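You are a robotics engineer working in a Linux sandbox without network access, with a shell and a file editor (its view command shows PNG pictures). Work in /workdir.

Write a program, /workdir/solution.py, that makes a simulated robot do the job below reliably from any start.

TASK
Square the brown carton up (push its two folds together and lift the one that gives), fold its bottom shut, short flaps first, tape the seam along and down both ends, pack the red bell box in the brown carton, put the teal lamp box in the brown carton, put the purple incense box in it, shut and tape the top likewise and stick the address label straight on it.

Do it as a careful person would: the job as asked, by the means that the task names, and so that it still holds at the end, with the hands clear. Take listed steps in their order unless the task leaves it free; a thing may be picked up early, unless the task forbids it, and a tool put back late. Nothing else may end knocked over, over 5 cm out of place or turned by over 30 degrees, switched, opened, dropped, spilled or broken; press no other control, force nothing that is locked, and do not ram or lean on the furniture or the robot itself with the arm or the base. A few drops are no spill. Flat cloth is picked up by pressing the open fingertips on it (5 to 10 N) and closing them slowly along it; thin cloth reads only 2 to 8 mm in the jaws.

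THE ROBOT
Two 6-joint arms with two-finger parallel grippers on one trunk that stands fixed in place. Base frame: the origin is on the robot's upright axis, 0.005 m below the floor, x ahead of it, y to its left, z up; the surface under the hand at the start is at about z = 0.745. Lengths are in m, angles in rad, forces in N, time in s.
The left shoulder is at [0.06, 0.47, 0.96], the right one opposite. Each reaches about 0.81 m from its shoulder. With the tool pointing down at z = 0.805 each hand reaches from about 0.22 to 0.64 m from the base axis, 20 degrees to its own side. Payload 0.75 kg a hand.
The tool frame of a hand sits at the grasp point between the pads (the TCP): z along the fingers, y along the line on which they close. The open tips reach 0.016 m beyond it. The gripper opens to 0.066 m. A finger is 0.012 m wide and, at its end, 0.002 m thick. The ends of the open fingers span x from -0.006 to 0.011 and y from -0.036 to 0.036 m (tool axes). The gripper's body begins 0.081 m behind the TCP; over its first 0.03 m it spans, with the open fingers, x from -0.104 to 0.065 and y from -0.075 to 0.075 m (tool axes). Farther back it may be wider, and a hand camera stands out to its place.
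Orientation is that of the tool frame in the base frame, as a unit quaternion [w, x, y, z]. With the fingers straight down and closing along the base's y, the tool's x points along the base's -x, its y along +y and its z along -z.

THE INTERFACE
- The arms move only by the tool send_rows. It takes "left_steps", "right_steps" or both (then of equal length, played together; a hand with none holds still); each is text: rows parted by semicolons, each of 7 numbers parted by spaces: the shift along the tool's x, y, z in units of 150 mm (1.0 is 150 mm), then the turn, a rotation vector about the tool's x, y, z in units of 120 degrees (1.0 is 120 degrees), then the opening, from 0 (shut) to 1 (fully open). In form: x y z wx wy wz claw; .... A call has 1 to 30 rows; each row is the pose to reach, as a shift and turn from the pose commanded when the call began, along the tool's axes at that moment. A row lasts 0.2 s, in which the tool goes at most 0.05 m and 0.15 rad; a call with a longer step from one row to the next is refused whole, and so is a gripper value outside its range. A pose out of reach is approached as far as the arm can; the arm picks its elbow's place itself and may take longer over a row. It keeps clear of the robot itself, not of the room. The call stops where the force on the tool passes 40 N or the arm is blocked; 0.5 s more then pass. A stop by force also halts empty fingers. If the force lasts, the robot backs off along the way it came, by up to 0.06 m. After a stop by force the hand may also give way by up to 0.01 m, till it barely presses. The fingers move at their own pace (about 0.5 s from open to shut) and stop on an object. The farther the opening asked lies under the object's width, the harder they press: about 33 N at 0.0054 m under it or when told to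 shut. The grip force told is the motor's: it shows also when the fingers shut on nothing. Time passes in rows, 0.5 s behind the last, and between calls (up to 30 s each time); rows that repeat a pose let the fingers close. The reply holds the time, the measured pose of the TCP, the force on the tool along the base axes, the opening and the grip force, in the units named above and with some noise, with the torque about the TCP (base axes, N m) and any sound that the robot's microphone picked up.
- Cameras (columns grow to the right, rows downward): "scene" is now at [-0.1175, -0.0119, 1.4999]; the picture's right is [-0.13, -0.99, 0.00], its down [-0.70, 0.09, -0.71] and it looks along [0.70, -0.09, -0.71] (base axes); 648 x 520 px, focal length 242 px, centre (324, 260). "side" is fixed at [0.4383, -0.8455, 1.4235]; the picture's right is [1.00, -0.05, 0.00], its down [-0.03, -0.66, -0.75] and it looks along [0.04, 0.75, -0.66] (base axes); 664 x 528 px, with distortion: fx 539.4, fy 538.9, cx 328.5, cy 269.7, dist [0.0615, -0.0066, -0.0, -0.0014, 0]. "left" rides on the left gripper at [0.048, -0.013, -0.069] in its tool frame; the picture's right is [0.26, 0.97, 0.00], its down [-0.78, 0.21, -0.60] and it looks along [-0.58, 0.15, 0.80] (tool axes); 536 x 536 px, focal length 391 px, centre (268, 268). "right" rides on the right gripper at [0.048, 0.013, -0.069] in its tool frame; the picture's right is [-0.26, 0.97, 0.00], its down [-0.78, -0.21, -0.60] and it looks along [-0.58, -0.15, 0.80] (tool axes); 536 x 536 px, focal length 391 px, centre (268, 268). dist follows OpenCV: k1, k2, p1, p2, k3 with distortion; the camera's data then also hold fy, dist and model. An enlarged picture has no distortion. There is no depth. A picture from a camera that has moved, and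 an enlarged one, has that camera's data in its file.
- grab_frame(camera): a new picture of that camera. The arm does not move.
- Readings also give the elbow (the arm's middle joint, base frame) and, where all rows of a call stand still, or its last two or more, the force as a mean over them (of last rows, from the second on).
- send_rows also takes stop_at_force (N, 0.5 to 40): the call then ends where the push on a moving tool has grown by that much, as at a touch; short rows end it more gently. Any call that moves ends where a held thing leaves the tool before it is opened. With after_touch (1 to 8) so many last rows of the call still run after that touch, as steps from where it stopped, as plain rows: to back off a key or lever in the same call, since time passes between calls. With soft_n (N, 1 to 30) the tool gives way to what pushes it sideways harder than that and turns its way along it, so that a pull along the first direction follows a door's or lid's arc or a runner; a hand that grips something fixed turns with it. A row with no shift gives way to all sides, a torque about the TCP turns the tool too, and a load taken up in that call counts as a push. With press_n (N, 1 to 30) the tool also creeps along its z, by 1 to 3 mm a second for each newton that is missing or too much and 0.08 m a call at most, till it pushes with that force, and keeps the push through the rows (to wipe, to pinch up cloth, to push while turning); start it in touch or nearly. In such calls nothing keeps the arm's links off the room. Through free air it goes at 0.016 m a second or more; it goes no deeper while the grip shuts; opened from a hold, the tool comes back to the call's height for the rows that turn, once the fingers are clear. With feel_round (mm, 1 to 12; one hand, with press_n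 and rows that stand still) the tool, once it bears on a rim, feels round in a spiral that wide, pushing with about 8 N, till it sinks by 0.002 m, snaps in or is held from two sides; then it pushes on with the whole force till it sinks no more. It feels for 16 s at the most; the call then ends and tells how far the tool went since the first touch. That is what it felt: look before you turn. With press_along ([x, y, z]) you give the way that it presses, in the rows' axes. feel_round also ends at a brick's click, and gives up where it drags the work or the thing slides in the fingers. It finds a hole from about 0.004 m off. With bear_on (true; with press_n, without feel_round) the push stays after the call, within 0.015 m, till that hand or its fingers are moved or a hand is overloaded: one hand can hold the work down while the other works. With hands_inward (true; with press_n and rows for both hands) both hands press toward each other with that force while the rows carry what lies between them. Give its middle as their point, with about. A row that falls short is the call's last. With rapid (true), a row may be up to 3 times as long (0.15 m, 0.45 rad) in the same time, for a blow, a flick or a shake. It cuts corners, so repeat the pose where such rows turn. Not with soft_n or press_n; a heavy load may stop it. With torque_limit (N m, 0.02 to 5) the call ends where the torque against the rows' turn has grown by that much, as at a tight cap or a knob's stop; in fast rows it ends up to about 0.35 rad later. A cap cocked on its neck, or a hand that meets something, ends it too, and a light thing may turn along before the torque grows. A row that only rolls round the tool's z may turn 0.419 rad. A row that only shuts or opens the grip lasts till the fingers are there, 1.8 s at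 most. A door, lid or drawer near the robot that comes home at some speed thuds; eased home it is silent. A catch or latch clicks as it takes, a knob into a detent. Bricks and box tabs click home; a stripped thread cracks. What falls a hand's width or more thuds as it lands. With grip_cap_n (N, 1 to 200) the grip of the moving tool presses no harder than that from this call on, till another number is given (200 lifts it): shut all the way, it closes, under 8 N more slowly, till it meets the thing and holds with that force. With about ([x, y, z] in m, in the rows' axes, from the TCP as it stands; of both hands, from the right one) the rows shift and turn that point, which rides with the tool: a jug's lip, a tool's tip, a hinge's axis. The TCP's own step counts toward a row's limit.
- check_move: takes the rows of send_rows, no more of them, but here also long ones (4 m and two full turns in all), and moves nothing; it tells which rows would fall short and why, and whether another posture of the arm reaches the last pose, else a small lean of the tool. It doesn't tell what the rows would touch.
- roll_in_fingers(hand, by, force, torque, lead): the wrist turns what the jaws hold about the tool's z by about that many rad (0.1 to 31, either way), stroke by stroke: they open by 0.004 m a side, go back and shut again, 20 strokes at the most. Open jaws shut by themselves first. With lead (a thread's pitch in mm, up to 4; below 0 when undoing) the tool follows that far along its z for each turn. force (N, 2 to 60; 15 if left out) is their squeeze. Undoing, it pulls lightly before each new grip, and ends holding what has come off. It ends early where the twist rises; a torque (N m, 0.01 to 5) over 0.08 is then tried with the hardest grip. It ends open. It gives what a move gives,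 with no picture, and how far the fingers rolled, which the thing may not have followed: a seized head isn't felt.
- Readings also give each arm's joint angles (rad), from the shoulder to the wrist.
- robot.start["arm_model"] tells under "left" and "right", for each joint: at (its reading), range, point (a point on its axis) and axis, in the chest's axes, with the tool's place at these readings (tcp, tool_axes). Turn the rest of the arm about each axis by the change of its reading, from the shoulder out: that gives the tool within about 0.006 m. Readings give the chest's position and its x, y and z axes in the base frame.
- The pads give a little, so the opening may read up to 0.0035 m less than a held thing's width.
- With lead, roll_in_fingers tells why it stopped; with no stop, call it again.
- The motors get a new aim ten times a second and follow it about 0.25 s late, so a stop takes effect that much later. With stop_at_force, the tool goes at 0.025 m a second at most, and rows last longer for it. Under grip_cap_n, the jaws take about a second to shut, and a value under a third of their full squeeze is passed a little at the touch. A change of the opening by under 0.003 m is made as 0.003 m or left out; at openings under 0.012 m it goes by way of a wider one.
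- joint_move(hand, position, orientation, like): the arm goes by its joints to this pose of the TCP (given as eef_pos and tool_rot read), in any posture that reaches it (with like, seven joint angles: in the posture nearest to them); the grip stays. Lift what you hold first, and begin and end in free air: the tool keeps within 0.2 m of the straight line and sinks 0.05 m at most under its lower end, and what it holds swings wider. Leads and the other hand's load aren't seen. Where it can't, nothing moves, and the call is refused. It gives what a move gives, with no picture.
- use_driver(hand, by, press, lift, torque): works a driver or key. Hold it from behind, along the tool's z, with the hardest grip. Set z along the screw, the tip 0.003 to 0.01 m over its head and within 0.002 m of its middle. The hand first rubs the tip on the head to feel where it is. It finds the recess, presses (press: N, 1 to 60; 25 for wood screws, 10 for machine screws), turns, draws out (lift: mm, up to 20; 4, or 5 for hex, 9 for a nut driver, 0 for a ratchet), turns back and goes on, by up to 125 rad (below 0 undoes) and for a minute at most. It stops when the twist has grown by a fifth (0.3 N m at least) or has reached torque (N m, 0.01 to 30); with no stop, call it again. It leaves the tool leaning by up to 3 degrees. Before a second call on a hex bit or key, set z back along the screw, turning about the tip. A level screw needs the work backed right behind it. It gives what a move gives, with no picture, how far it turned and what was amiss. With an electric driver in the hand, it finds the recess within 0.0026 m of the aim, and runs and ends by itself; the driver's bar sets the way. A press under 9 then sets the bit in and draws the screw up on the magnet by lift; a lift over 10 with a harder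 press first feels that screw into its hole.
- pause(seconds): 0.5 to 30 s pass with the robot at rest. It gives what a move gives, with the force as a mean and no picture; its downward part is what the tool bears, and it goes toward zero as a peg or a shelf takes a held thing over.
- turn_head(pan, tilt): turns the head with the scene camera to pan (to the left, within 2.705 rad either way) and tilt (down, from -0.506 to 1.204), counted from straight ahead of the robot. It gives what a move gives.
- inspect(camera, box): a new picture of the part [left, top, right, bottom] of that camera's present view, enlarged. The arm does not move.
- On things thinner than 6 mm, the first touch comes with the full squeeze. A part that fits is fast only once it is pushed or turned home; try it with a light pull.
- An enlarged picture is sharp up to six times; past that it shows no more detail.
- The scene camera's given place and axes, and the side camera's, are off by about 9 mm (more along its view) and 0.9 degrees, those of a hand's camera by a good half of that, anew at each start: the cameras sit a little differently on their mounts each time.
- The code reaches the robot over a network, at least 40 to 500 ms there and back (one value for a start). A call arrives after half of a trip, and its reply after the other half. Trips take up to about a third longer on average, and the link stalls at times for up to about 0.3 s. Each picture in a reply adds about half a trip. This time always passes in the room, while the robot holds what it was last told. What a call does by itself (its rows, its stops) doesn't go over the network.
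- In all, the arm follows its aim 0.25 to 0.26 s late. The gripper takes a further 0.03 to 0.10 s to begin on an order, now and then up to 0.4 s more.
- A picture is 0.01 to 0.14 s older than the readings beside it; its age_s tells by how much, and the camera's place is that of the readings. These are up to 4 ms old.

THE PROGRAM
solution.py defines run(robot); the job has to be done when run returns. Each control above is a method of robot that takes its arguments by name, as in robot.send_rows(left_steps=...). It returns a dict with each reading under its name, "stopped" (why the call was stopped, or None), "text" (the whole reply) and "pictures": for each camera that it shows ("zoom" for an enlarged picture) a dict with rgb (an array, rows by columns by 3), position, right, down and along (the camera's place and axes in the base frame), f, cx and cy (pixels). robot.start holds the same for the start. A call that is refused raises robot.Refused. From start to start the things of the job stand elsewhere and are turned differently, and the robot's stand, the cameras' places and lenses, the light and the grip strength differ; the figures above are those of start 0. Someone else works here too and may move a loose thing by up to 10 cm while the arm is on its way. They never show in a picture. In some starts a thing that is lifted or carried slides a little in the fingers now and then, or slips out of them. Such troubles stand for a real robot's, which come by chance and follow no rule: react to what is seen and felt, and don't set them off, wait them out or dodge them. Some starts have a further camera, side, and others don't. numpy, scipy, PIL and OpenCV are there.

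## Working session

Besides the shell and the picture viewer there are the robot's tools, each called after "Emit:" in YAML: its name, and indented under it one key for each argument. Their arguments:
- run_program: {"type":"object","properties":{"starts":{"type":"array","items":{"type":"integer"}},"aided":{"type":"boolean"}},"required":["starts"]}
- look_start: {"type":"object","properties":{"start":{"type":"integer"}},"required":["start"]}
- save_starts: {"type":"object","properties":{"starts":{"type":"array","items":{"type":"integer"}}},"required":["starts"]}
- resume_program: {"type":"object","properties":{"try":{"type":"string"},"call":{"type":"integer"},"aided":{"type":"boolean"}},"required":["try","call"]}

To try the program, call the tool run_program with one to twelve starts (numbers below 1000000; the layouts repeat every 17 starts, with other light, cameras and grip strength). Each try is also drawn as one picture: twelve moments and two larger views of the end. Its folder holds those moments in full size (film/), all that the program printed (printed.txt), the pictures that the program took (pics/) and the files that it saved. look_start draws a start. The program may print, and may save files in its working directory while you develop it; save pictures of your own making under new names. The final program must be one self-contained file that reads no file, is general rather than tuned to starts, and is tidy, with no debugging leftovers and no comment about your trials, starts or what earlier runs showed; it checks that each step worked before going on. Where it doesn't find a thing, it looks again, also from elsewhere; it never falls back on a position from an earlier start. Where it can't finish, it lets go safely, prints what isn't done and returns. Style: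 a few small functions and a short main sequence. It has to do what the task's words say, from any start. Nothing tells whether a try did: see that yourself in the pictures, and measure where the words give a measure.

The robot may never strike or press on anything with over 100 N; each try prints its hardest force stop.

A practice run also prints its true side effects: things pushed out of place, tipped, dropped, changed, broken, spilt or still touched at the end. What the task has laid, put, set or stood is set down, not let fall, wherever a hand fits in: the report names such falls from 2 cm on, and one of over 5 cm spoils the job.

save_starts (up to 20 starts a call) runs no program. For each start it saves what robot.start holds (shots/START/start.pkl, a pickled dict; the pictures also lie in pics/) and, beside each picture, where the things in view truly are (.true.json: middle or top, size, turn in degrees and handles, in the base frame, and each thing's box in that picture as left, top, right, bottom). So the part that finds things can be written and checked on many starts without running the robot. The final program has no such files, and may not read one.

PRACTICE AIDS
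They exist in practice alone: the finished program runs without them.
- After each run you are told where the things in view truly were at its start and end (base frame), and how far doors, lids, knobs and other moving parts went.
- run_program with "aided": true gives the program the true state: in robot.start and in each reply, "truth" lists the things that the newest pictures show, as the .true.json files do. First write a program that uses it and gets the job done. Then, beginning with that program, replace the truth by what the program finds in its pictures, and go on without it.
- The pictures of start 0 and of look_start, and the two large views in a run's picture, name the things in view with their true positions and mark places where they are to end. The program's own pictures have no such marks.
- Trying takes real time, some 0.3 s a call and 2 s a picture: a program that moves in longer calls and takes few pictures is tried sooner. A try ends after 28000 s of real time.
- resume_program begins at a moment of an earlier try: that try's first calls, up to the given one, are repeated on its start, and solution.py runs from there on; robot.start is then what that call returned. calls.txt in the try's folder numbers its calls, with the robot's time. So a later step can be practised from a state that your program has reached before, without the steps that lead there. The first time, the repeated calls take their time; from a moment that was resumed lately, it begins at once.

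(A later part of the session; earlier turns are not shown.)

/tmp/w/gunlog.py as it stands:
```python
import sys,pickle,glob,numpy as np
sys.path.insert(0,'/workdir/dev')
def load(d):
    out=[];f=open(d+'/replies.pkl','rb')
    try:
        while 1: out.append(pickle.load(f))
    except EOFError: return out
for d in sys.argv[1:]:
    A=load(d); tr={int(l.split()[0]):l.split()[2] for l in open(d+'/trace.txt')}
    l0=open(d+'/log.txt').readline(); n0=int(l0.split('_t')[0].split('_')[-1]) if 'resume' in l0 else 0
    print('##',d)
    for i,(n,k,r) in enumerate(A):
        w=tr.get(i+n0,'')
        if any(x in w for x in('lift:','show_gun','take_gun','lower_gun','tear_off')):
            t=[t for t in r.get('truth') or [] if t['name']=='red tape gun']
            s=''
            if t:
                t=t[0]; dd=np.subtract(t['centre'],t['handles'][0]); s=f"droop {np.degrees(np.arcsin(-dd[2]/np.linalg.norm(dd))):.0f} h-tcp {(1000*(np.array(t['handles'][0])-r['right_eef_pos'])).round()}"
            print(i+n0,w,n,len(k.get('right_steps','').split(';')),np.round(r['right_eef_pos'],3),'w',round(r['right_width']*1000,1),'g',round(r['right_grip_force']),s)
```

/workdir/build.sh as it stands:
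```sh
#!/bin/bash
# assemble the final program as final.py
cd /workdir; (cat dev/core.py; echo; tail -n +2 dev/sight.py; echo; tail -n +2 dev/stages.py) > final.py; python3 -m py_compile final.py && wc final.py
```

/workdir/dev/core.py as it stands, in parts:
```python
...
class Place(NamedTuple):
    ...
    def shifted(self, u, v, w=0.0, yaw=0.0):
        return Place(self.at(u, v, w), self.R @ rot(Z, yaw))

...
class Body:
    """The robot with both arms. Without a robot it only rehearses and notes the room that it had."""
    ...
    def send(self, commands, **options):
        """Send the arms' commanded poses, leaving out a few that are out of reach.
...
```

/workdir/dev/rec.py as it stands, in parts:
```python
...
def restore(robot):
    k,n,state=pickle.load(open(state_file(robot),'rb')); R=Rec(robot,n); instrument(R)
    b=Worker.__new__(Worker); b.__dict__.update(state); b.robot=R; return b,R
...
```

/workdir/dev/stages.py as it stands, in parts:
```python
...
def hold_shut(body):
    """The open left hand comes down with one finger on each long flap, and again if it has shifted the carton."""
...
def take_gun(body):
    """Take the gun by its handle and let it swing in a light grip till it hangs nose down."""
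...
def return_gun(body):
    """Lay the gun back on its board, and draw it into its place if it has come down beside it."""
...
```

```bash
cd /workdir && python3 /tmp/w/gunlog.py runs/119_start108 runs/120_start113 | grep "lower_gun" | grep "send_rows 4 " | cut -c1-120 | awk 'NR%6==0'; sed -n 1,96p dev/stages.py; sed -n 78,90p dev/sight.py; sed -n 178,316p dev/sight.py
```

```text
252 lower_gun:560 send_rows 4 [ 0.435 -0.539  1.013] w 22.0 g 10 droop 56 h-tcp [-4. -1. 22.]
254 lower_gun:560 send_rows 4 [ 0.277 -0.539  1.014] w 22.0 g 9 droop 58 h-tcp [-4.  2. 20.]
from sight import *

# ---------------------------------------------------------------- the table

def find_item(body, item, guess, reach=0.11):
    """An item's place and height."""
    heights = [(height,) for height in dict.fromkeys(item.size[::-1]) if height < 0.1]
    return body.find(item.name, partial(item_shape, item), guess, reach, 45 if item.size[0] == item.size[1] else 75, heights, item.hue)


def find_gun(body, guess):
    return body.find("tape gun", gun_shape, guess, 0.11, 30)


def find_lying(body, guess, angles):
    body.mat, angle = body.find("lying carton", partial(lying_shape, lower=body.lower), guess, 0.1, 12, [(angle,) for angle in angles])
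    body.angle = max(angle, 2)
    body.work = lying_shape(body.mat, body.angle, body.lower)
    return body.mat, body.angle


def find_standing(body, guess, upper, angles=(90,)):
    body.top, body.angle = body.find("standing carton", partial(carton_shape, upper=upper, lower=body.lower), guess, 0.03, 9,
                                     [(angle,) for angle in angles])
    body.work = carton_shape(body.top, body.angle, upper, body.lower)
    return body.top


def find_folding(body, guess):
    def shape(top, near, far):
        return carton_shape(top, body.angle, (near, None, far, None), body.lower)

    body.top, *folds = body.find("standing carton", shape, guess, 0.03, 9, [(40, 46), (33, 46), (52, 52), (90, 90)])
    body.work = shape(body.top, *folds)
    return body.top


def approach(find, found, hover):
    """Bring the hands over a thing, and again if it has been moved meanwhile. Gives the thing and what hover chose."""
    for _ in range(4):
        chosen = hover(*found)
        before, found = found[0], find(found[0])
        if norm(found[0].p - before.p) < 0.008 and norm(found[0].u - before.u) < 0.07:
            return found, chosen
    raise Failed("a thing does not stay where it is")


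def survey(body):
    """Try the grips' strength, find the things on the table, and calibrate the arms and cameras on the flat carton."""
    body.blocks["table"] = BASE.block((0.2, -1, 0), (1.2, 1, 0.86))
    for arm in body.arms:
        body.open(arm, 0)
        body.park(arm)
        body.open(arm, 1)
    lamp, _ = find_item(body, ITEMS[1], Place(np.array([0.5, 0.05, 0.745 + BOARD]), rot(Z, -90)), 0.25)
    board, = body.find("order board", board_shape, lamp.shifted(-0.05, -0.044, -BOARD), 0.05, 12, free=(0, 1, 2, 5))
    mat, = body.find("flat carton", flat_shape, board.shifted(0.275, -0.035), 0.11, 30, free=(0, 1, 2, 5))
    body.blocks["beyond"] = board.block((0.1, 0.36, 0), (0.7, 0.6, 0.35))
    body.mat, body.angle, body.lower = calibrate(body, mat), 2, OPEN
    find_order(body, Place(np.r_[board.p[:2], body.mat.p[2]], board.R))
    body.gun, = find_gun(body, body.board.shifted(body.mat.within(board).p[0] + 0.43, -0.11, BOARD + 0.028, 90))
    body.blocks.update(table=body.board.block((-0.5, -0.2, -0.5), (1, 0.6, -0.011)), **gun_blocks(body.gun))
    body.work = flat_shape(body.mat)


def find_order(body, guess):
    """Find the order board with the label feeder and the items on it."""
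    body.forget("feeder", *ITEMS)
    body.board, = body.find("order board", board_shape, guess, 0.05, 6)
    body.blocks.update(board=board_shape(body.board)[0], feeder=body.board.block((-0.06, -0.155, 0), (0.06, -0.011, 0.087)))
    for item in ITEMS:
        body.blocks[item], = item_shape(item, *find_item(body, item, body.board.shifted(0, 0.08, BOARD)))


def gun_blocks(gun):
    return {"gun": gun.block((-0.06, -0.045, -0.04), (0.247, 0.025, 0.029)), "roll": gun.block((0.078, 0, -0.04), (0.184, 0.08, 0.029))}


def has_room(body, top, angle=90):
    """Whether the carton would stand on the table between the two boards."""
    corners = np.array([top.at(u + v * np.cos(np.radians(angle)), v) for u in (-END, END) for v in (-SIDE, SIDE)])
    u, v, _ = ((corners - body.board.p) @ body.board.R).T
    return 0.108 < u.min() and u.max() < body.gun.within(body.board).p[0] - 0.112 and v.min() > -0.22 and corners[:, 0].min() > 0.2


def spots(body, height):
    """Places for the standing carton's opening, slantwise before the robot, where both hands reach round it best."""
    for u, v, heading in sorted(itertools.product((0.27, 0.295, 0.32), (-0.09, -0.065, -0.04, -0.01), (-68, -64, -72, -60, -76)),
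                                key=lambda spot: spot[0] + abs(spot[1] + 0.06) + abs(spot[2] + 67) / 200):
        spot = Place(body.board.at(u, v, height), rot(Z, heading))
        if has_room(body, spot):
            yield spot


# ---------------------------------------------------------------- squaring and turning the carton

def board_shape(board):
    return [standing(board, 0.2, 0.32, BOARD), *feeder_shape(board.shifted(*LABEL))]


def gun_shape(gun):
    face = gun.shifted(*ROLL + 0.024 * Z)
    return [gun.block((-0.058, -0.01, -0.015), (0.058, 0.01, 0.015)), *ring(face, 0.0542), *ring(face, 0.0382),
            *ring(gun.shifted(*ROLLER + 0.027 * Z), ROLLER_RADIUS)]


# ---------------------------------------------------------------- sight

class View(NamedTuple):
        return (off * self.normals).sum(axis=1) / self.width


def search(view, shape, guess, reach, yaw, forms):
    """The place and form, on a grid round a guess, at which a shape's outline meets most edges."""
    scale = view.scale(guess.p)
    across, down = view.slopes(max(1.0, 0.0012 * scale))
    spread = np.ones((1 + 2 * round(0.0015 * scale),) * 2)
    planes = [cv2.dilate(np.tanh(norm(across * np.cos(a) + down * np.sin(a)) * scale / 30), spread) for a in np.arange(8) * np.pi / 8]
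    planes = np.array([np.pad(plane + 0.45 * view.heed * view.hidden, 1) for plane in planes])
    steps = np.arange(-reach, reach + 0.002, 0.004)
    shifts = np.array([(u, v, 0) for u in steps for v in steps])
    best = (-1, guess, forms[0])
    for form in forms:
        blocks = shape(guess, *form)
        owners, spots, normals = outline(view, blocks, [])
        some = slice(None, None, 1 + len(spots) // 250)
        points = (on_blocks(blocks, owners[some], spots[some]) - guess.p) @ guess.R
        angles = np.arctan2(normals[some, 1], normals[some, 0])
        for turned in np.linspace(-yaw, yaw, 3 + 2 * int(2.5 * yaw * norm(points).max())) if len(points) else []:
            pixels = view.pixels(guess.p + (points @ rot(Z, turned).T + shifts[:, None]) @ guess.R.T)
            columns, rows = np.clip(pixels + 1.5, 0, np.array(planes.shape[:0:-1]) - 1).astype(int).T
            scores = planes[np.round((angles - np.radians(turned)) * 8 / np.pi).astype(int)[:, None] % 8, rows, columns].mean(axis=0)
            scores *= 1 if form is forms[0] else 0.93
            if scores.max() > best[0]:
                best = scores.max(), guess.shifted(*shifts[scores.argmax()], turned), form
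    return best[1:]


def refine(view, shape, place, form, hiders, free):
    """Fit a shape's place, in the free ones of its six ways, and its form to the picture's edges."""
    def changed(x):
        return place.nudged(x[:len(free)] @ np.eye(6)[list(free)]), *(form + 100 * x[len(free):])

    x = np.zeros(len(free) + len(form))
    for reach in (0.006, 0.006, 0.003, 0.0015, 0.001) if len(free) > 3 else (0.003, 0.0015, 0.001):
        edges = Edges(view, shape(*changed(x)), hiders, reach)
        x = least_squares(lambda x: np.r_[edges.misfit(view, shape(*changed(x))), x], x, loss="cauchy", f_scale=0.5).x
    share = (np.abs(edges.misfit(view, shape(*changed(x)))) < 1) @ np.minimum(edges.strength / 0.012, 1) / edges.sought
    return changed(x), share, edges


class Worker(Body):
    """The body with its cameras, and what it knows of how they sit on their mounts."""

    def __init__(self, robot):
        super().__init__(robot)
        self.mounts = {camera: np.zeros(6) for camera in ("scene", "left", "right")}
        self.recover([])
        self.call("turn_head", pan=-0.2, tilt=0.9)
        self.wide = self.take("grab_frame", camera="scene")
        self.lenses = {arm.name: self.take("grab_frame", camera=arm.name).place.within(arm.told) for arm in self.arms}

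    def take(self, control, **arguments):
        """A picture with its camera's place as told."""
        picture, = self.call(control, **arguments)["pictures"].values()
        axes = Rotation.from_matrix(np.column_stack([picture["right"], picture["down"], picture["along"]])).as_matrix()
        return View(Place(np.array(picture["position"]), axes), picture["f"],
                    np.array([picture["cx"], picture["cy"]]) - 0.5, picture["rgb"])

    def lens(self, arm, q):
        """Where a hand's camera truly is at these readings of the joints."""
        return Place(*arm.chain(q + arm.offsets)[:2]) @ self.lenses[arm.name].nudged(self.mounts[arm.name])

    def corrected(self, view):
        return view._replace(place=self.wide.place.nudged(self.mounts["scene"]) @ view.place.within(self.wide.place))

    def zoom(self, blocks, margin):
        """An enlarged picture of some blocks from the head, short of the platform's edge."""
        corners = [middle + axes @ ((half + margin) * signs) for middle, axes, half in blocks
                   for signs in itertools.product((-1, 1), repeat=3)]
        pixels, size = self.wide.pixels(np.array(corners)), np.array(self.wide.rgb.shape[1::-1])
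        half = size / 2 * np.clip((np.ptp(pixels, axis=0) / size).max(), 0.15, 1)
        middle = np.clip((pixels.min(axis=0) + pixels.max(axis=0)) / 2, half, size - half)
        view = self.take("inspect", camera="scene", box=np.r_[middle - half, middle + half].astype(int).tolist())
        return self.corrected(view).beyond(BASE.at(0.183 if self.mounts["scene"].any() else 0.197, 0, 0.833))

    def peek(self, arm, blocks, _):
        """A picture from the camera of a free hand, which goes over the blocks for it."""
        before = arm.target
        self.check(arm.grip > 0 and not arm.push.any(), f"the {arm.name} hand is not free")
        for q in self.viewpoints(arm, blocks[0][0], 1):
            self.swing(arm, q)
        view = self.take("grab_frame", camera=arm.name)._replace(place=self.lens(arm, arm.q))
        self.swing(arm, before)
        return view

    def viewpoints(self, arm, target, count):
        """Joint angles, far apart from each other, at which a hand's camera looks at a point."""
        chance, hand, found = np.random.default_rng(1), BASE.within(self.lenses[arm.name]), []
        for _ in range(500):
            sight = rot(Z, chance.uniform(0, 360)) @ rot(X, chance.uniform(0, 45)) @ -Z
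            p, R = Place(target - chance.uniform(0.33, 0.44) * sight, frame(sight, X)).turned(Z, chance.uniform(0, 360)) @ hand
            q = arm.posture([Way(p, R, 1)])[None]
            if arm.room(p[None], R[None], q) > 0.02 and self.gaps(arm, q) > 0.06 and abs(q[0, 4]) > 0.3:
                found.append(q[0])
        chosen, weights = [arm.target], np.array([3, 3, 3, 1, 2, 0.7])
        for _ in range(min(count, len(found))):
            chosen.append(max(found, key=lambda q: norm(weights * (chosen - q)).min()))
        return sorted(chosen[1:], key=lambda q: q[5])

    def fit(self, view, shape, guess, reach, yaw, forms=((),), free=range(6)):
        """A shape's place and form near a guess, the share of its outline that the picture bears out, and the edges."""
        balls = [ball for arm in self.arms for centres, radii in [arm.balls(arm.q[None] + arm.offsets, loaded=False)]
                 for ball in zip(centres[0], radii)]
        hiders = [block for name, block in self.blocks.items() if name in ("platform", "feeder", *ITEMS)]
        hiders += [(centre, np.eye(3), np.full(3, 0.8 * radius)) for centre, radius in balls
                   if (centre - view.place.p) @ view.place.R[:, 2] > 1.5 * radius]
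        fit = refine(view, shape, *search(view, shape, guess, reach, yaw, forms), hiders, free)
        if len(free) == 3 and fit[1] < 0.85:
            with suppress(Failed):
                unmoved = refine(view, shape, guess, forms[0], hiders, free)
                doubt = 0.1 if norm(fit[0][0].p - guess.p) > 0.025 else 0
                fit = unmoved if unmoved[1] > max(0.55, fit[1] - doubt) else fit
        return fit

    def sees(self, shape, guess, reach, yaw):
        """Whether a shape is plainly to be seen at a place."""
        return not self.robot or self.fit(self.zoom(shape(guess), reach), shape, guess, reach, yaw, free=(0, 1, 5))[1] > 0.7

    def find(self, name, shape, guess, reach, yaw, forms=((),), hue=None, free=(0, 1, 5)):
        """A thing's place and form. Where it is not near the guess, look farther round, then from the hands."""
        if not self.robot:
            return guess, *forms[0]
        blocks, fits = [block for form in forms for block in shape(guess, *form)], {0: None}
        for look, round_about, enough in [(self.zoom, (0, 0), 0.62), (self.zoom, (0.055, 30), 0.62), (self.zoom, (0.12, 30), 0.52),
                                          *[(partial(self.peek, arm), (0.12, 30), 0.52) for arm in (self.right, self.left)]]:
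            reach, yaw = map(max, (reach, yaw), round_about)
            with suppress(Failed):
                view = look(blocks, 0.7 * reach)
                found, share, _ = self.fit(view.only(hue) if hue else view, shape, guess, reach, yaw, forms, free)
                fits[share] = found
            if max(fits) > enough:
                return fits[max(fits)]
        raise Failed(f"the {name} is not to be seen")


# ---------------------------------------------------------------- calibration
```

```bash
cd /workdir && cat > solution.py <<'E'
import sys; sys.path.insert(0,'/workdir/dev')
from rec import *
def run(robot):
    b,R=restore(robot)
    en,oh=Body.enter,stages.on_handle
    def enter(b,arm,ways):
        en(b,arm,ways)
        if b.robot and sys._getframe(1).f_code.co_name=='lower_gun':
            for squeeze in (26,20,15,12,9.5,7,5,200): b.send({arm:[arm.aim]*4},grip_cap_n=squeeze)
    Body.enter=enter
    hold_shut(b)
    for back in (0.02,0.012):
        stages.on_handle=lambda gun,*a: oh(gun.shifted(-back,0),*a)
        take_gun(b); stages.on_handle=oh
        return_gun(b)
E
```

```text
(no output)
```

Emit:
resume_program:
  try: "116_start108"
  call: 200
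  aided: true

```text
start 108: the program ran to its end; ended at 887 s after 96 calls; force stops 0; side effects: carton back bottom is still touched; carton front bottom is still touched; picture: runs/121_start108/film.png
truly, at the start (base frame, m): brown carton middle [0.436, -0.104, 0.736], turned -94.0 degrees; red bell box middle [0.556, 0.175, 0.783], turned -97.0 degrees; brown carton inside top [0.392, -0.101, 0.822], turned -94.0 degrees; teal lamp box middle [0.545, 0.075, 0.776], turned -97.0 degrees; purple incense box middle [0.635, 0.115, 0.764], turned -97.0 degrees; address label middle [0.411, 0.141, 0.821], turned -97.0 degrees; brown carton left bottom flap middle [0.349, -0.063, 0.743], turned to 0.0 degrees (shut 90.0, open 0.0); brown carton front bottom flap middle [0.343, -0.098, 0.736], turned to 0.0 degrees (shut 90.0, open 0.0); brown carton left wall middle [0.439, -0.069, 0.743], turned to 2.0 degrees (shut 90.0, open 0.0); label feeder middle [0.437, 0.138, 0.783], turned -97.0 degrees; brown carton back bottom flap middle [0.331, -0.267, 0.745], turned to 0.0 degrees (shut 90.0, open 0.0); brown carton back wall middle [0.425, -0.274, 0.745], turned to 178.0 degrees (shut 90.0, open 0.0); brown carton left top flap middle [0.528, -0.076, 0.743], turned to 0.0 degrees (shut 90.0, open 0.0); brown carton front top flap middle [0.53, -0.111, 0.736], turned to 0.0 degrees (shut 90.0, open 0.0); order board middle [0.506, 0.13, 0.74], turned -97.0 degrees; brown carton back top flap middle [0.518, -0.28, 0.745], turned to 0.0 degrees (shut 90.0, open 0.0)
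truly, at the end (base frame, m): brown carton middle [0.321, -0.182, 0.87], turned -72.0 degrees; red bell box middle [0.556, 0.175, 0.783], turned -97.0 degrees; brown carton inside top [0.403, -0.155, 0.915], turned -72.0 degrees; teal lamp box middle [0.544, 0.076, 0.776], turned -97.0 degrees; purple incense box middle [0.635, 0.116, 0.764], turned -97.0 degrees; address label middle [0.411, 0.142, 0.821], turned -97.0 degrees; brown carton left bottom flap middle [0.378, -0.083, 0.917], turned to 90.0 degrees (shut 90.0, open 0.0); brown carton left wall middle [0.366, -0.042, 0.87], turned to 88.3 degrees (shut 90.0, open 0.0); brown carton front bottom flap middle [0.362, -0.169, 0.921], turned to 90.3 degrees (shut 90.0, open 0.0); brown carton back bottom flap middle [0.446, -0.146, 0.921], turned to 90.3 degrees (shut 90.0, open 0.0); red tape gun middle [0.499, -0.518, 0.775], turned 4.0 degrees; brown carton back wall middle [0.487, -0.132, 0.87], turned to 91.7 degrees (shut 90.0, open 0.0); brown carton right bottom flap middle [0.43, -0.232, 0.916], turned to 91.2 degrees (shut 90.0, open 0.0); brown carton left top flap middle [0.366, -0.042, 0.78], turned to 0.0 degrees (shut 90.0, open 0.0); tape gun board middle [0.537, -0.525, 0.74], turned -92.0 degrees; brown carton front top flap middle [0.321, -0.182, 0.777], turned to 0.3 degrees (shut 90.0, open 0.0)
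truly, parts that move: brown carton left bottom flap turns from 90 (shut) to 0 (open) degrees: 0 at the start, 0 to 90 on the way, 90 at the end; brown carton front bottom flap turns from 90 (shut) to 0 (open) degrees: 0 at the start, 0 to 90.3 on the way, 90.3 at the end; brown carton left wall turns from 90 (shut) to 0 (open) degrees: 2 at the start, 2 to 88.3 on the way, 88.3 at the end; brown carton back bottom flap turns from 90 (shut) to 0 (open) degrees: 0 at the start, 0 to 90.3 on the way, 90.3 at the end; brown carton back wall turns from 90 (shut) to 0 (open) degrees: 178 at the start, 91.7 to 178 on the way, 91.7 at the end; brown carton left top flap turns from 90 (shut) to 0 (open) degrees: 0 at the start, 0 to 0 on the way, 0 at the end; brown carton front top flap turns from 90 (shut) to 0 (open) degrees: 0 at the start, 0 to 0.3 on the way, 0.3 at the end; brown carton back top flap turns from 90 (shut) to 0 (open) degrees: 0 at the start, 0 to 1.4 on the way, 1.4 at the end
```

Emit:
resume_program:
  try: "116_start113"
  call: 202
  aided: true

```text
start 113: the program crashed; ended at 974 s after 128 calls; force stops 0; side effects: carton back bottom is still touched; carton front bottom is still touched; picture: runs/122_start113/film.png
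truly, at the start (base frame, m): brown carton middle [0.415, -0.123, 0.736], turned -114.0 degrees; red bell box middle [0.55, 0.154, 0.784], turned -104.0 degrees; brown carton inside top [0.374, -0.105, 0.823], turned -114.0 degrees; teal lamp box middle [0.526, 0.057, 0.776], turned -104.0 degrees; purple incense box middle [0.62, 0.085, 0.764], turned -104.0 degrees; address label middle [0.402, 0.139, 0.821], turned -104.0 degrees; red tape gun middle [0.335, -0.532, 0.775], turned -13.0 degrees; label feeder middle [0.427, 0.133, 0.784], turned -104.0 degrees; tape gun board middle [0.351, -0.54, 0.74], turned -103.0 degrees; brown carton right top flap middle [0.414, -0.347, 0.739], turned to -0.0 degrees (shut 90.0, open 0.0); brown carton back top flap middle [0.432, -0.316, 0.746], turned to 0.0 degrees (shut 90.0, open 0.0); brown carton back wall middle [0.346, -0.278, 0.746], turned to 178.0 degrees (shut 90.0, open 0.0); order board middle [0.494, 0.116, 0.74], turned -104.0 degrees; brown carton left bottom flap middle [0.346, -0.054, 0.743], turned to 0.0 degrees (shut 90.0, open 0.0); brown carton front bottom flap middle [0.329, -0.085, 0.736], turned to 0.0 degrees (shut 90.0, open 0.0); brown carton back bottom flap middle [0.26, -0.24, 0.746], turned to 0.0 degrees (shut 90.0, open 0.0)
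truly, at the end (base frame, m): brown carton middle [0.282, -0.165, 0.871], turned -67.0 degrees; red bell box middle [0.55, 0.154, 0.784], turned -104.0 degrees; brown carton inside top [0.362, -0.131, 0.915], turned -67.0 degrees; teal lamp box middle [0.526, 0.057, 0.776], turned -104.0 degrees; purple incense box middle [0.62, 0.085, 0.764], turned -104.0 degrees; address label middle [0.402, 0.139, 0.821], turned -104.0 degrees; brown carton left bottom flap middle [0.331, -0.062, 0.917], turned to 90.0 degrees (shut 90.0, open 0.0); brown carton left wall middle [0.316, -0.022, 0.871], turned to 87.9 degrees (shut 90.0, open 0.0); brown carton front bottom flap middle [0.322, -0.148, 0.921], turned to 90.3 degrees (shut 90.0, open 0.0); brown carton back bottom flap middle [0.404, -0.12, 0.921], turned to 90.3 degrees (shut 90.0, open 0.0); red tape gun middle [0.335, -0.532, 0.775], turned -13.0 degrees; tape gun board middle [0.351, -0.54, 0.74], turned -103.0 degrees; brown carton back wall middle [0.444, -0.103, 0.871], turned to 92.1 degrees (shut 90.0, open 0.0); brown carton right bottom flap middle [0.395, -0.206, 0.915], turned to 92.7 degrees (shut 90.0, open 0.0); brown carton left top flap middle [0.316, -0.022, 0.781], turned to 0.0 degrees (shut 90.0, open 0.0); brown carton front top flap middle [0.283, -0.165, 0.777], turned to 0.7 degrees (shut 90.0, open 0.0)
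truly, parts that move: brown carton right top flap turns from 90 (shut) to 0 (open) degrees: -0 at the start, -0 to -0 on the way, -0 at the end; brown carton back top flap turns from 90 (shut) to 0 (open) degrees: 0 at the start, 0 to 0.7 on the way, 0.7 at the end; brown carton back wall turns from 90 (shut) to 0 (open) degrees: 178 at the start, 92.1 to 178 on the way, 92.1 at the end; brown carton left bottom flap turns from 90 (shut) to 0 (open) degrees: 0 at the start, 0 to 90 on the way, 90 at the end; brown carton front bottom flap turns from 90 (shut) to 0 (open) degrees: 0 at the start, 0 to 90.3 on the way, 90.3 at the end; brown carton back bottom flap turns from 90 (shut) to 0 (open) degrees: 0 at the start, 0 to 90.3 on the way, 90.3 at the end; brown carton right bottom flap turns from 90 (shut) to 0 (open) degrees: 92.8 at the start, 92.7 to 92.8 on the way, 92.7 at the end; brown carton right wall turns from 90 (shut) to 0 (open) degrees: 87.9 at the start, 87.9 to 87.9 on the way, 87.9 at the end
Traceback (most recent call last):
  File "solution.py", line 14, in run
    take_gun(b); stages.on_handle=oh
    ~~~~~~~~^^^
  File "/workdir/dev/stages.py", line 431, in take_gun
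    body.insist(arm, lift_gun)
    ~~~~~~~~~~~^^^^^^^^^^^^^^^
  File "/workdir/dev/core.py", line 328, in insist
    return step(self, *arguments)
  File "/workdir/dev/stages.py", line 421, in lift_gun
    lift(body, gun, twist)
    ~~~~^^^^^^^^^^^^^^^^^^
  File "/workdir/dev/stages.py", line 407, in lift
    body.go(arm, grasp, grasp._replace(grip=0))
    ~~~~~~~^^^^^^^^^^^^^^^^^^^^^^^^^^^^^^^^^^^^
  File "/workdir/dev/core.py", line 436, in go
    self.move({arm: ways})
    ~~~~~~~~~^^^^^^^^^^^^^
  File "/workdir/dev/core.py", line 427, in move
    self.follow(parts)
    ~~~~~~~~~~~^^^^^^^
  File "/workdir/dev/core.py", line 449, in follow
    self.send(commands)
    ~~~~~~~~~^^^^^^^^^^
  File "/workdir/dev/core.py", line 488, in send
    self.recover(commands if stops > patience else [])
    ~~~~~~~~~~~~^^^^^^^^^^^^^^^^^^^^^^^^^^^^^^^^^^^^^^
  File "/workdir/dev/core.py", line 496, in recover
    self.check(not blocked, "a hand was stopped on its way")
    ~~~~~~~~~~^^^^^^^^^^^^^^^^^^^^^^^^^^^^^^^^^^^^^^^^^^^^^^
  File "/workdir/dev/core.py", line 288, in check
    raise Failed(trouble)
core.Failed: a hand was stopped on its way
```

```bash
cd /workdir && ./odd.sh 121; ./odd.sh 122; python3 /tmp/w/gunlog.py runs/121_start108 runs/122_start113 | grep "lower_gun\|##" | grep -v "send_rows 4 .* g 1\|send_rows 4 .* g [0-9] \|joint_move" | cut -c1-120
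```

```text
## 121_start108

## 122_start113
chose <lambda> -12 room -2 cpu 0
[217] lift:407: right hand out of reach: row 5 (row 5: the arm would meet the robot's body; short by 0.006 m and 0.0 rad)
[220] lift:407: right hand out of reach: row 1 (row 1: the arm would meet the robot's body; short by 0.011 m and 0.0 rad)
[223] lift:407: right hand out of reach: row 1 (row 1: the arm would meet the robot's body; short by 0.017 m and 0.0 rad)
[226] lift:407: right hand out of reach: row 1 (row 1: the arm would meet the robot's body; short by 0.021 m and 0.0 rad)
[229] lift:407: right hand out of reach: row 1 (row 1: the arm would meet the robot's body; short by 0.026 m and 0.0 rad)
[232] lift:407: right hand out of reach: row 1 (row 1: the arm would meet the robot's body; short by 0.033 m and 0.0 rad)
[235] lift:407: right hand out of reach: row 1 (row 1: the arm would meet the robot's body; short by 0.036 m and 0.0 rad)
[237] RAISED lift:407 a hand was stopped on its way
chose <lambda> -12 room -2 cpu 0
[248] lift:407: right hand out of reach: row 5 (row 5: the arm would meet the robot's body; short by 0.006 m and 0.0 rad)
[251] lift:407: right hand out of reach: row 1 (row 1: the arm would meet the robot's body; short by 0.011 m and 0.0 rad)
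[254] lift:407: right hand out of reach: row 1 (row 1: the arm would meet the robot's body; short by 0.016 m and 0.0 rad)
[257] lift:407: right hand out of reach: row 1 (row 1: the arm would meet the robot's body; short by 0.022 m and 0.0 rad)
[260] lift:407: right hand out of reach: row 1 (row 1: the arm would meet the robot's body; short by 0.027 m and 0.0 rad)
[263] lift:407: right hand out of reach: row 1 (row 1: the arm would meet the robot's body; short by 0.032 m and 0.0 rad)
[266] lift:407: right hand out of reach: row 1 (row 1: the arm would meet the robot's body; short by 0.037 m and 0.0 rad)
[268] RAISED lift:407 a hand was stopped on its way
chose <lambda> -12 room -2 cpu 0
[279] lift:407: right hand out of reach: row 5 (row 5: the arm would meet the robot's body; short by 0.005 m and 0.0 rad)
[282] lift:407: right hand out of reach: row 1 (row 1: the arm would meet the robot's body; short by 0.011 m and 0.0 rad)
[285] lift:407: right hand out of reach: row 1 (row 1: the arm would meet the robot's body; short by 0.017 m and 0.0 rad)
[288] lift:407: right hand out of reach: row 1 (row 1: the arm would meet the robot's body; short by 0.022 m and 0.0 rad)
[291] lift:407: right hand out of reach: row 1 (row 1: the arm would meet the robot's body; short by 0.027 m and 0.0 rad)
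[294] lift:407: right hand out of reach: row 1 (row 1: the arm would meet the robot's body; short by 0.032 m and 0.0 rad)
[297] lift:407: right hand out of reach: row 1 (row 1: the arm would meet the robot's body; short by 0.037 m and 0.0 rad)
[299] RAISED lift:407 a hand was stopped on its way
chose <lambda> -12 room -2 cpu 0
[310] lift:407: right hand out of reach: row 5 (row 5: the arm would meet the robot's body; short by 0.006 m and 0.0 rad)
[313] lift:407: right hand out of reach: row 1 (row 1: the arm would meet the robot's body; short by 0.011 m and 0.0 rad)
[316] lift:407: right hand out of reach: row 1 (row 1: the arm would meet the robot's body; short by 0.016 m and 0.0 rad)
[319] lift:407: right hand out of reach: row 1 (row 1: the arm would meet the robot's body; short by 0.021 m and 0.0 rad)
[322] lift:407: right hand out of reach: row 1 (row 1: the arm would meet the robot's body; short by 0.027 m and 0.0 rad)
[325] lift:407: right hand out of reach: row 1 (row 1: the arm would meet the robot's body; short by 0.033 m and 0.0 rad)
[328] lift:407: right hand out of reach: row 1 (row 1: the arm would meet the robot's body; short by 0.038 m and 0.0 rad)
[330] RAISED lift:407 a hand was stopped on its way

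## runs/121_start108
## runs/122_start113
```

```bash
cd /workdir && sed -i "s|if 'resume' in l0 else 0|if 'resume' in l0 else int(__import__('os').environ.get('N0',0))|" /tmp/w/gunlog.py; N0=200 python3 /tmp/w/gunlog.py runs/121_start108 | grep "lower_gun\|##" | grep -v "send_rows 4 .* g 1\|send_rows 4 .* g [0-9] \|joint_move" | cut -c1-120; grep "tape gun \[" runs/121_start108/log.txt; grep -H "chose <lambda>" runs/11[3469]_*/log.txt runs/120*/log.txt | sed 's/runs.//; s/.log.txt: *chose <lambda>//; s/cpu.*//' | tr '\n' ';'
```

```text
## runs/121_start108
228 lower_gun:560 send_rows 30 [ 0.511 -0.535  0.992] w 21.6 g 33 droop 80 h-tcp [17. 12.  4.]
229 lower_gun:560 send_rows 7 [ 0.445 -0.539  1.015] w 21.6 g 32 droop 64 h-tcp [22.  1. -5.]
231 lower_gun:560 send_rows 4 [ 0.445 -0.539  1.015] w 21.6 g 32 droop 64 h-tcp [22.  1. -5.]
232 lower_gun:560 send_rows 4 [ 0.445 -0.539  1.014] w 22.0 g 20 droop 64 h-tcp [22.  1. -4.]
238 lower_gun:560 send_rows 4 [ 0.445 -0.539  1.014] w 21.6 g 32 droop 77 h-tcp [20.  0. -2.]
239 lower_gun:562 send_rows 30 [ 0.448 -0.539  0.819] w 21.6 g 33 droop 12 h-tcp [-1. -1.  5.]
240 lower_gun:562 send_rows 7 [ 0.448 -0.539  0.78 ] w 21.6 g 32 droop 2 h-tcp [-3. -1.  4.]
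241 lower_gun:564 send_rows 1 [ 0.448 -0.539  0.778] w 52.6 g 0 droop -0 h-tcp [-4. -7. -3.]
242 lower_gun:564 send_rows 9 [ 0.445 -0.538  0.872] w 52.6 g 0 droop -0 h-tcp [ -1.  -8. -97.]
273 lower_gun:560 send_rows 30 [ 0.51  -0.536  0.99 ] w 22.0 g 33 droop 81 h-tcp [ 9.  9. 11.]
274 lower_gun:560 send_rows 7 [ 0.445 -0.539  1.014] w 21.6 g 33 droop 75 h-tcp [16.  0.  6.]
276 lower_gun:560 send_rows 4 [ 0.445 -0.539  1.014] w 21.6 g 32 droop 75 h-tcp [15.  0.  6.]
277 lower_gun:560 send_rows 4 [ 0.445 -0.539  1.015] w 22.0 g 20 droop 75 h-tcp [15. -0.  5.]
283 lower_gun:560 send_rows 4 [ 0.445 -0.539  1.014] w 21.6 g 32 droop 76 h-tcp [15.  0.  6.]
284 lower_gun:562 send_rows 30 [ 0.448 -0.54   0.82 ] w 21.6 g 32 droop 12 h-tcp [-12.  -2.   1.]
285 lower_gun:562 send_rows 7 [ 0.448 -0.539  0.78 ] w 21.6 g 32 droop 1 h-tcp [-15.  -2.  -3.]
286 lower_gun:564 send_rows 1 [ 0.448 -0.539  0.78 ] w 52.6 g 0 droop -0 h-tcp [-15.  -1.  -5.]
287 lower_gun:564 send_rows 9 [ 0.446 -0.538  0.874] w 52.6 g 0 droop -0 h-tcp [-13.  -2. -99.]
[212] tape gun [0.86] moved[0 0] -0 err[0 0] 0 
[243] tape gun [0.91] moved[38 -7] 7 err[0 0] 0 
[251] tape gun [0.84] moved[-1 -4] 6 err[0 0] -0 
[254] tape gun [0.84] moved[-1 -4] 6 err[0 0] -0 
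[257] tape gun [0.89] moved[0 0] 0 err[0 0] -0 
[288] tape gun [0.91] moved[27 -2] 5 err[0 0] 1 
[296] tape gun [0.87] moved[ 1 -4] 6 err[0 0] 0 
114_start101 45 room 10 ;114_start101 0 room 20 ;114_start101 [0, 0, 60] room 25 ;114_start101 [0, 0, 66] room 36 ;114_start101 [0, 90, 64] room 9 ;114_start101 [0, 0, 66] room 25 ;114_start101 [0, 0, 60] room 22 ;114_start101 [0, 0, 66] room 61 ;114_start101 34 room 31 ;114_start101 0 room 20 ;114_start101 0 room 20 ;114_start58 45 room 7 ;114_start58 0 room 18 ;114_start58 [0, 0, 60] room 25 ;114_start58 [0, 0, 66] room 50 ;114_start58 [0, 90, 68] room 13 ;114_start58 [0, 0, 66] room 50 ;114_start58 [0, 0, 60] room 13 ;114_start58 [0, 0, 66] room 40 ;114_start58 45 room 13 ;114_start58 0 room 18 ;114_start78 34 room 16 ;114_start78 0 room 20 ;114_start78 [0, 0, 60] room 26 ;114_start78 [0, 0, 66] room 52 ;114_start78 [0, 90, 68] room 14 ;114_start78 [0, 0, 66] room 47 ;114_start78 [0, 0, 60] room 22 ;114_start78 [0, 0, 66] room 43 ;114_start78 45 room 12 ;114_start78 0 room 20 ;114_start78 0 room 20 ;114_start87 45 room 9 ;114_start87 0 room 20 ;114_start87 [0, 0, 60] room 21 ;114_start87 [0, 0, 66] room 51 ;114_start87 [0, 90, 68] room 13 ;114_start87 [0, 0, 66] room 44 ;114_start87 [0, 0, 60] room 23 ;114_start87 [0, 0, 66] room 40 ;114_start87 34 room 12 ;114_start87 0 room 20 ;114_start87 0 room 20 ;114_start88 34 room 18 ;114_start88 0 room 14 ;114_start88 [0, 0, 60] room 25 ;114_start88 [0, 0, 66] room 44 ;114_start88 [0, 90, 68] room 13 ;114_start88 [0, 0, 66] room 46 ;114_start88 [0, 0, 60] room 21 ;114_start88 [0, 0, 66] room 42 ;114_start88 34 room 17 ;114_start88 0 room 14 ;114_start88 0 room 17 ;114_start89 34 room 16 ;114_start89 0 room 20 ;114_start89 [0, 0, 60] room 25 ;114_start89 [0, 0, 66] room 57 ;114_start89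 [0, 90, 68] room 13 ;114_start89 [0, 0, 66] room 48 ;114_start89 [0, 0, 60] room 27 ;114_start89 [0, 0, 66] room 49 ;114_start89 34 room 33 ;114_start89 0 room 20 ;114_start90 34 room 15 ;114_start90 0 room 20 ;114_start90 [0, 0, 60] room 25 ;114_start90 [0, 0, 66] room 58 ;114_start90 [0, 90, 68] room 13 ;114_start90 [0, 0, 66] room 50 ;114_start90 [0, 0, 60] room 32 ;114_start90 [0, 0, 66] room 50 ;114_start90 34 room 26 ;114_start90 0 room 20 ;114_start90 0 room 21 ;114_start91 34 room 16 ;114_start91 6 room 19 ;114_start91 [0, 0, 60] room 25 ;114_start91 [0, 0, 66] room 53 ;114_start91 [0, 90, 68] room 13 ;114_start91 [0, 0, 66] room 45 ;114_start91 [0, 0, 60] room 13 ;114_start91 [0, 0, 66] room 40 ;114_start91 40 room 14 ;114_start91 6 room 19 ;114_start91 0 room 18 ;114_start92 40 room 13 ;114_start92 0 room 20 ;114_start92 [0, 0, 60] room 25 ;114_start92 [0, 0, 66] room 48 ;114_start92 [0, 90, 68] room 13 ;114_start92 [0, 0, 66] room 45 ;114_start92 [0, 0, 62] room -1 ;114_start92 [0, 0, 60] room 30 ;114_start92 [0, 0, 66] room 40 ;114_start92 40 room 13 ;114_start92 0 room 20 ;114_start92 0 room 20 ;114_start94 34 room 15 ;114_start94 0 room 14 ;114_start94 [0, 90, 60] room 14 ;114_start94 [0, 0, 66] room 44 ;114_start94 [0, 90, 68] room 10 ;114_start94 [0, 0, 66] room 42 ;114_start94 [0, 0, 55] room 10 ;114_start94 [0, 0, 66] room 38 ;114_start94 34 room 18 ;114_start94 0 room 14 ;116_start108 34 room 12 ;116_start108 6 room 19 ;116_start113 34 room 13 ;116_start113 -12 room 7 ;119_start108 6 room 19 ;119_start108 6 room 19 ;119_start108 0 room 19 ;120_start113 -12 room 7 ;120_start113 -12 room 7 ;120_start113 12 room 7 ;
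```

```bash
cd /workdir && ./build.sh && cp final.py solution.py && cp final.py final_v4.py && python3 -c "import solution"
```

```text
 1633  9886 79698 final.py
```

Emit:
run_program:
  starts: [114,115,116,117,118,119,120,121,122,123,124,125]

```text
start 114: the program ran to its end; ended at 1637 s after 523 calls; force stops 0; side effects: none; picture: runs/123_start114/film.png
truly, at the start (base frame, m): brown carton middle [0.385, -0.217, 0.742], turned -91.0 degrees; red bell box middle [0.514, 0.124, 0.79], turned -99.0 degrees; brown carton inside top [0.341, -0.217, 0.829], turned -91.0 degrees; teal lamp box middle [0.497, 0.025, 0.783], turned -99.0 degrees; purple incense box middle [0.589, 0.061, 0.771], turned -99.0 degrees; address label middle [0.367, 0.098, 0.828], turned -99.0 degrees; label feeder middle [0.393, 0.093, 0.79], turned -99.0 degrees; order board middle [0.461, 0.082, 0.747], turned -99.0 degrees; brown carton left wall middle [0.386, -0.182, 0.749], turned to 2.0 degrees (shut 90.0, open 0.0); brown carton left bottom flap middle [0.296, -0.181, 0.749], turned to 0.0 degrees (shut 90.0, open 0.0); brown carton front bottom flap middle [0.292, -0.216, 0.742], turned to 0.0 degrees (shut 90.0, open 0.0); brown carton left top flap middle [0.476, -0.183, 0.749], turned to 0.0 degrees (shut 90.0, open 0.0); brown carton front top flap middle [0.479, -0.218, 0.742], turned to 0.0 degrees (shut 90.0, open 0.0); brown carton back wall middle [0.383, -0.387, 0.752], turned to 178.0 degrees (shut 90.0, open 0.0); brown carton back bottom flap middle [0.29, -0.386, 0.752], turned to 0.0 degrees (shut 90.0, open 0.0); brown carton back top flap middle [0.477, -0.388, 0.752], turned to 0.0 degrees (shut 90.0, open 0.0)
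truly, at the end (base frame, m): brown carton middle [0.429, -0.14, 0.793], turned -70.0 degrees; red bell box middle [0.383, -0.099, 0.785], turned -69.0 degrees; brown carton inside top [0.347, -0.169, 0.748], turned -70.0 degrees; teal lamp box middle [0.398, -0.152, 0.774], turned -161.0 degrees; purple incense box middle [0.304, -0.151, 0.766], turned -71.0 degrees; address label middle [0.305, -0.178, 0.845], turned -159.0 degrees; brown carton right top flap middle [0.373, -0.246, 0.838], turned to 92.4 degrees (shut 90.0, open 0.0); brown carton right wall middle [0.389, -0.286, 0.793], turned to 88.2 degrees (shut 90.0, open 0.0); lantern plinth middle [0.798, -0.359, 1.426], turned -99.0 degrees; brown carton front top flap middle [0.388, -0.155, 0.844], turned to 90.2 degrees (shut 90.0, open 0.0); lantern parts board middle [0.827, -0.364, 1.362], turned -99.0 degrees; brown carton back top flap middle [0.308, -0.189, 0.843], turned to 90.2 degrees (shut 90.0, open 0.0)
truly, parts that move: brown carton left wall turns from 90 (shut) to 0 (open) degrees: 2 at the start, 2 to 135 on the way, 88.2 at the end; brown carton left bottom flap turns from 90 (shut) to 0 (open) degrees: 0 at the start, 0 to 106.2 on the way, 89.7 at the end; brown carton front bottom flap turns from 90 (shut) to 0 (open) degrees: 0 at the start, -2 to 90.3 on the way, 90 at the end; brown carton left top flap turns from 90 (shut) to 0 (open) degrees: 0 at the start, -1.2 to 100.5 on the way, 90 at the end; brown carton front top flap turns from 90 (shut) to 0 (open) degrees: 0 at the start, -0.8 to 90.3 on the way, 90.2 at the end; brown carton back wall turns from 90 (shut) to 0 (open) degrees: 178 at the start, 45 to 178 on the way, 91.8 at the end; brown carton back bottom flap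 turns from 90 (shut) to 0 (open) degrees: 0 at the start, -3 to 90.3 on the way, 90 at the end; brown carton back top flap turns from 90 (shut) to 0 (open) degrees: 0 at the start, -0.1 to 90.3 on the way, 90.2 at the end
The carton is packed, taped and labelled.

start 115: the program ran to its end; ended at 1737 s after 531 calls; force stops 1, the hardest at 40 N; side effects: none; picture: runs/123_start115/film.png
truly, at the start (base frame, m): brown carton middle [0.416, -0.18, 0.735], turned -91.0 degrees; red bell box middle [0.457, 0.137, 0.783], turned -89.0 degrees; brown carton inside top [0.371, -0.179, 0.822], turned -91.0 degrees; teal lamp box middle [0.459, 0.037, 0.776], turned -89.0 degrees; purple incense box middle [0.543, 0.088, 0.764], turned -89.0 degrees; address label middle [0.318, 0.085, 0.821], turned -89.0 degrees; label feeder middle [0.344, 0.085, 0.783], turned -89.0 degrees; order board middle [0.413, 0.086, 0.74], turned -89.0 degrees; brown carton left bottom flap middle [0.327, -0.142, 0.742], turned to 0.0 degrees (shut 90.0, open 0.0); brown carton left wall middle [0.417, -0.145, 0.742], turned to 2.0 degrees (shut 90.0, open 0.0); brown carton back bottom flap middle [0.318, -0.347, 0.745], turned to 0.0 degrees (shut 90.0, open 0.0); brown carton front bottom flap middle [0.322, -0.177, 0.735], turned to 0.0 degrees (shut 90.0, open 0.0); brown carton back wall middle [0.412, -0.35, 0.745], turned to 178.0 degrees (shut 90.0, open 0.0); brown carton left top flap middle [0.507, -0.147, 0.742], turned to 0.0 degrees (shut 90.0, open 0.0); brown carton right bottom flap middle [0.321, -0.382, 0.738], turned to -0.0 degrees (shut 90.0, open 0.0); brown carton right wall middle [0.411, -0.385, 0.738], turned to 2.0 degrees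 (shut 90.0, open 0.0)
truly, at the end (base frame, m): brown carton middle [0.436, -0.169, 0.786], turned -69.0 degrees; red bell box middle [0.393, -0.131, 0.778], turned -70.0 degrees; brown carton inside top [0.355, -0.2, 0.741], turned -69.0 degrees; teal lamp box middle [0.413, -0.188, 0.767], turned -159.0 degrees; purple incense box middle [0.314, -0.185, 0.759], turned -68.0 degrees; address label middle [0.315, -0.209, 0.839], turned -158.0 degrees; brown carton right top flap middle [0.383, -0.276, 0.833], turned to 90.3 degrees (shut 90.0, open 0.0); brown carton right wall middle [0.4, -0.316, 0.786], turned to 88.0 degrees (shut 90.0, open 0.0); brown carton front top flap middle [0.396, -0.184, 0.837], turned to 90.2 degrees (shut 90.0, open 0.0); brown carton back top flap middle [0.316, -0.221, 0.837], turned to 90.2 degrees (shut 90.0, open 0.0); red tape gun middle [0.386, -0.607, 0.775], turned 10.0 degrees; brown carton left top flap middle [0.329, -0.129, 0.833], turned to 90.0 degrees (shut 90.0, open 0.0); brown carton right bottom flap middle [0.383, -0.276, 0.739], turned to 89.7 degrees (shut 90.0, open 0.0); brown carton back wall middle [0.276, -0.236, 0.786], turned to 92.0 degrees (shut 90.0, open 0.0)
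truly, parts that move: brown carton left bottom flap turns from 90 (shut) to 0 (open) degrees: 0 at the start, 0 to 109.2 on the way, 89.7 at the end; brown carton left wall turns from 90 (shut) to 0 (open) degrees: 2 at the start, 2 to 135 on the way, 88 at the end; brown carton back bottom flap turns from 90 (shut) to 0 (open) degrees: 0 at the start, -4.6 to 90.3 on the way, 90 at the end; brown carton front bottom flap turns from 90 (shut) to 0 (open) degrees: 0 at the start, -3.3 to 90.3 on the way, 90 at the end; brown carton back wall turns from 90 (shut) to 0 (open) degrees: 178 at the start, 45 to 178 on the way, 92 at the end; brown carton left top flap turns from 90 (shut) to 0 (open) degrees: 0 at the start, 0 to 100.5 on the way, 90 at the end; brown carton right bottom flap turns from 90 (shut) to 0 (open) degrees: -0 at the start, -0 to 149.4 on the way, 89.7 at the end; brown carton right wall turns from 90 (shut) to 0 (open) degrees: 2 at the start, 2 to 135 on the way, 88 at the end
The carton is packed, taped and labelled.

start 116: the program ran to its end; ended at 1790 s after 561 calls; force stops 0; side effects: none; picture: runs/123_start116/film.png
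truly, at the start (base frame, m): brown carton middle [0.45, -0.121, 0.737], turned -102.0 degrees; red bell box middle [0.581, 0.173, 0.784], turned -102.0 degrees; brown carton inside top [0.407, -0.111, 0.823], turned -102.0 degrees; teal lamp box middle [0.559, 0.075, 0.777], turned -102.0 degrees; purple incense box middle [0.653, 0.106, 0.765], turned -102.0 degrees; address label middle [0.433, 0.154, 0.822], turned -102.0 degrees; label feeder middle [0.459, 0.148, 0.784], turned -102.0 degrees; brown carton back bottom flap middle [0.323, -0.267, 0.746], turned to 0.0 degrees (shut 90.0, open 0.0); brown carton front bottom flap middle [0.359, -0.101, 0.737], turned to 0.0 degrees (shut 90.0, open 0.0); brown carton left bottom flap middle [0.37, -0.068, 0.744], turned to 0.0 degrees (shut 90.0, open 0.0); brown carton right bottom flap middle [0.319, -0.302, 0.74], turned to -0.0 degrees (shut 90.0, open 0.0); brown carton back wall middle [0.414, -0.287, 0.746], turned to 178.0 degrees (shut 90.0, open 0.0); brown carton left wall middle [0.458, -0.087, 0.744], turned to 2.0 degrees (shut 90.0, open 0.0); brown carton right wall middle [0.407, -0.321, 0.74], turned to 2.0 degrees (shut 90.0, open 0.0); brown carton back top flap middle [0.506, -0.307, 0.746], turned to 0.0 degrees (shut 90.0, open 0.0); brown carton left top flap middle [0.546, -0.106, 0.744], turned to 0.0 degrees (shut 90.0, open 0.0)
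truly, at the end (base frame, m): brown carton middle [0.489, -0.075, 0.787], turned -65.0 degrees; red bell box middle [0.442, -0.039, 0.779], turned -63.0 degrees; brown carton inside top [0.41, -0.111, 0.743], turned -65.0 degrees; teal lamp box middle [0.465, -0.096, 0.768], turned -155.0 degrees; purple incense box middle [0.368, -0.099, 0.76], turned -66.0 degrees; address label middle [0.368, -0.122, 0.84], turned -154.0 degrees; brown carton right top flap middle [0.444, -0.185, 0.832], turned to 92.3 degrees (shut 90.0, open 0.0); brown carton right wall middle [0.462, -0.223, 0.787], turned to 88.7 degrees (shut 90.0, open 0.0); red tape gun middle [0.342, -0.52, 0.776], turned 1.0 degrees; brown carton back top flap middle [0.372, -0.133, 0.838], turned to 90.2 degrees (shut 90.0, open 0.0); lantern plinth middle [0.841, -0.323, 1.42], turned -102.0 degrees; brown carton front top flap middle [0.45, -0.093, 0.838], turned to 90.2 degrees (shut 90.0, open 0.0); label feeder middle [0.458, 0.148, 0.784], turned -102.0 degrees; lantern parts board middle [0.871, -0.33, 1.356], turned -102.0 degrees
truly, parts that move: brown carton back bottom flap turns from 90 (shut) to 0 (open) degrees: 0 at the start, -0.5 to 90.3 on the way, 90 at the end; brown carton front bottom flap turns from 90 (shut) to 0 (open) degrees: 0 at the start, -0.6 to 90.3 on the way, 90 at the end; brown carton left bottom flap turns from 90 (shut) to 0 (open) degrees: 0 at the start, 0 to 106.1 on the way, 89.7 at the end; brown carton right bottom flap turns from 90 (shut) to 0 (open) degrees: -0 at the start, -0 to 149.1 on the way, 89.7 at the end; brown carton back wall turns from 90 (shut) to 0 (open) degrees: 178 at the start, 45 to 178 on the way, 91.3 at the end; brown carton left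 wall turns from 90 (shut) to 0 (open) degrees: 2 at the start, 2 to 135 on the way, 88.7 at the end; brown carton right wall turns from 90 (shut) to 0 (open) degrees: 2 at the start, 2 to 135 on the way, 88.7 at the end; brown carton back top flap turns from 90 (shut) to 0 (open) degrees: 0 at the start, -0.1 to 90.3 on the way, 90.2 at the end
The carton is packed, taped and labelled.

start 117: the program ran to its end; ended at 1816 s after 539 calls; force stops 0; side effects: none; picture: runs/123_start117/film.png
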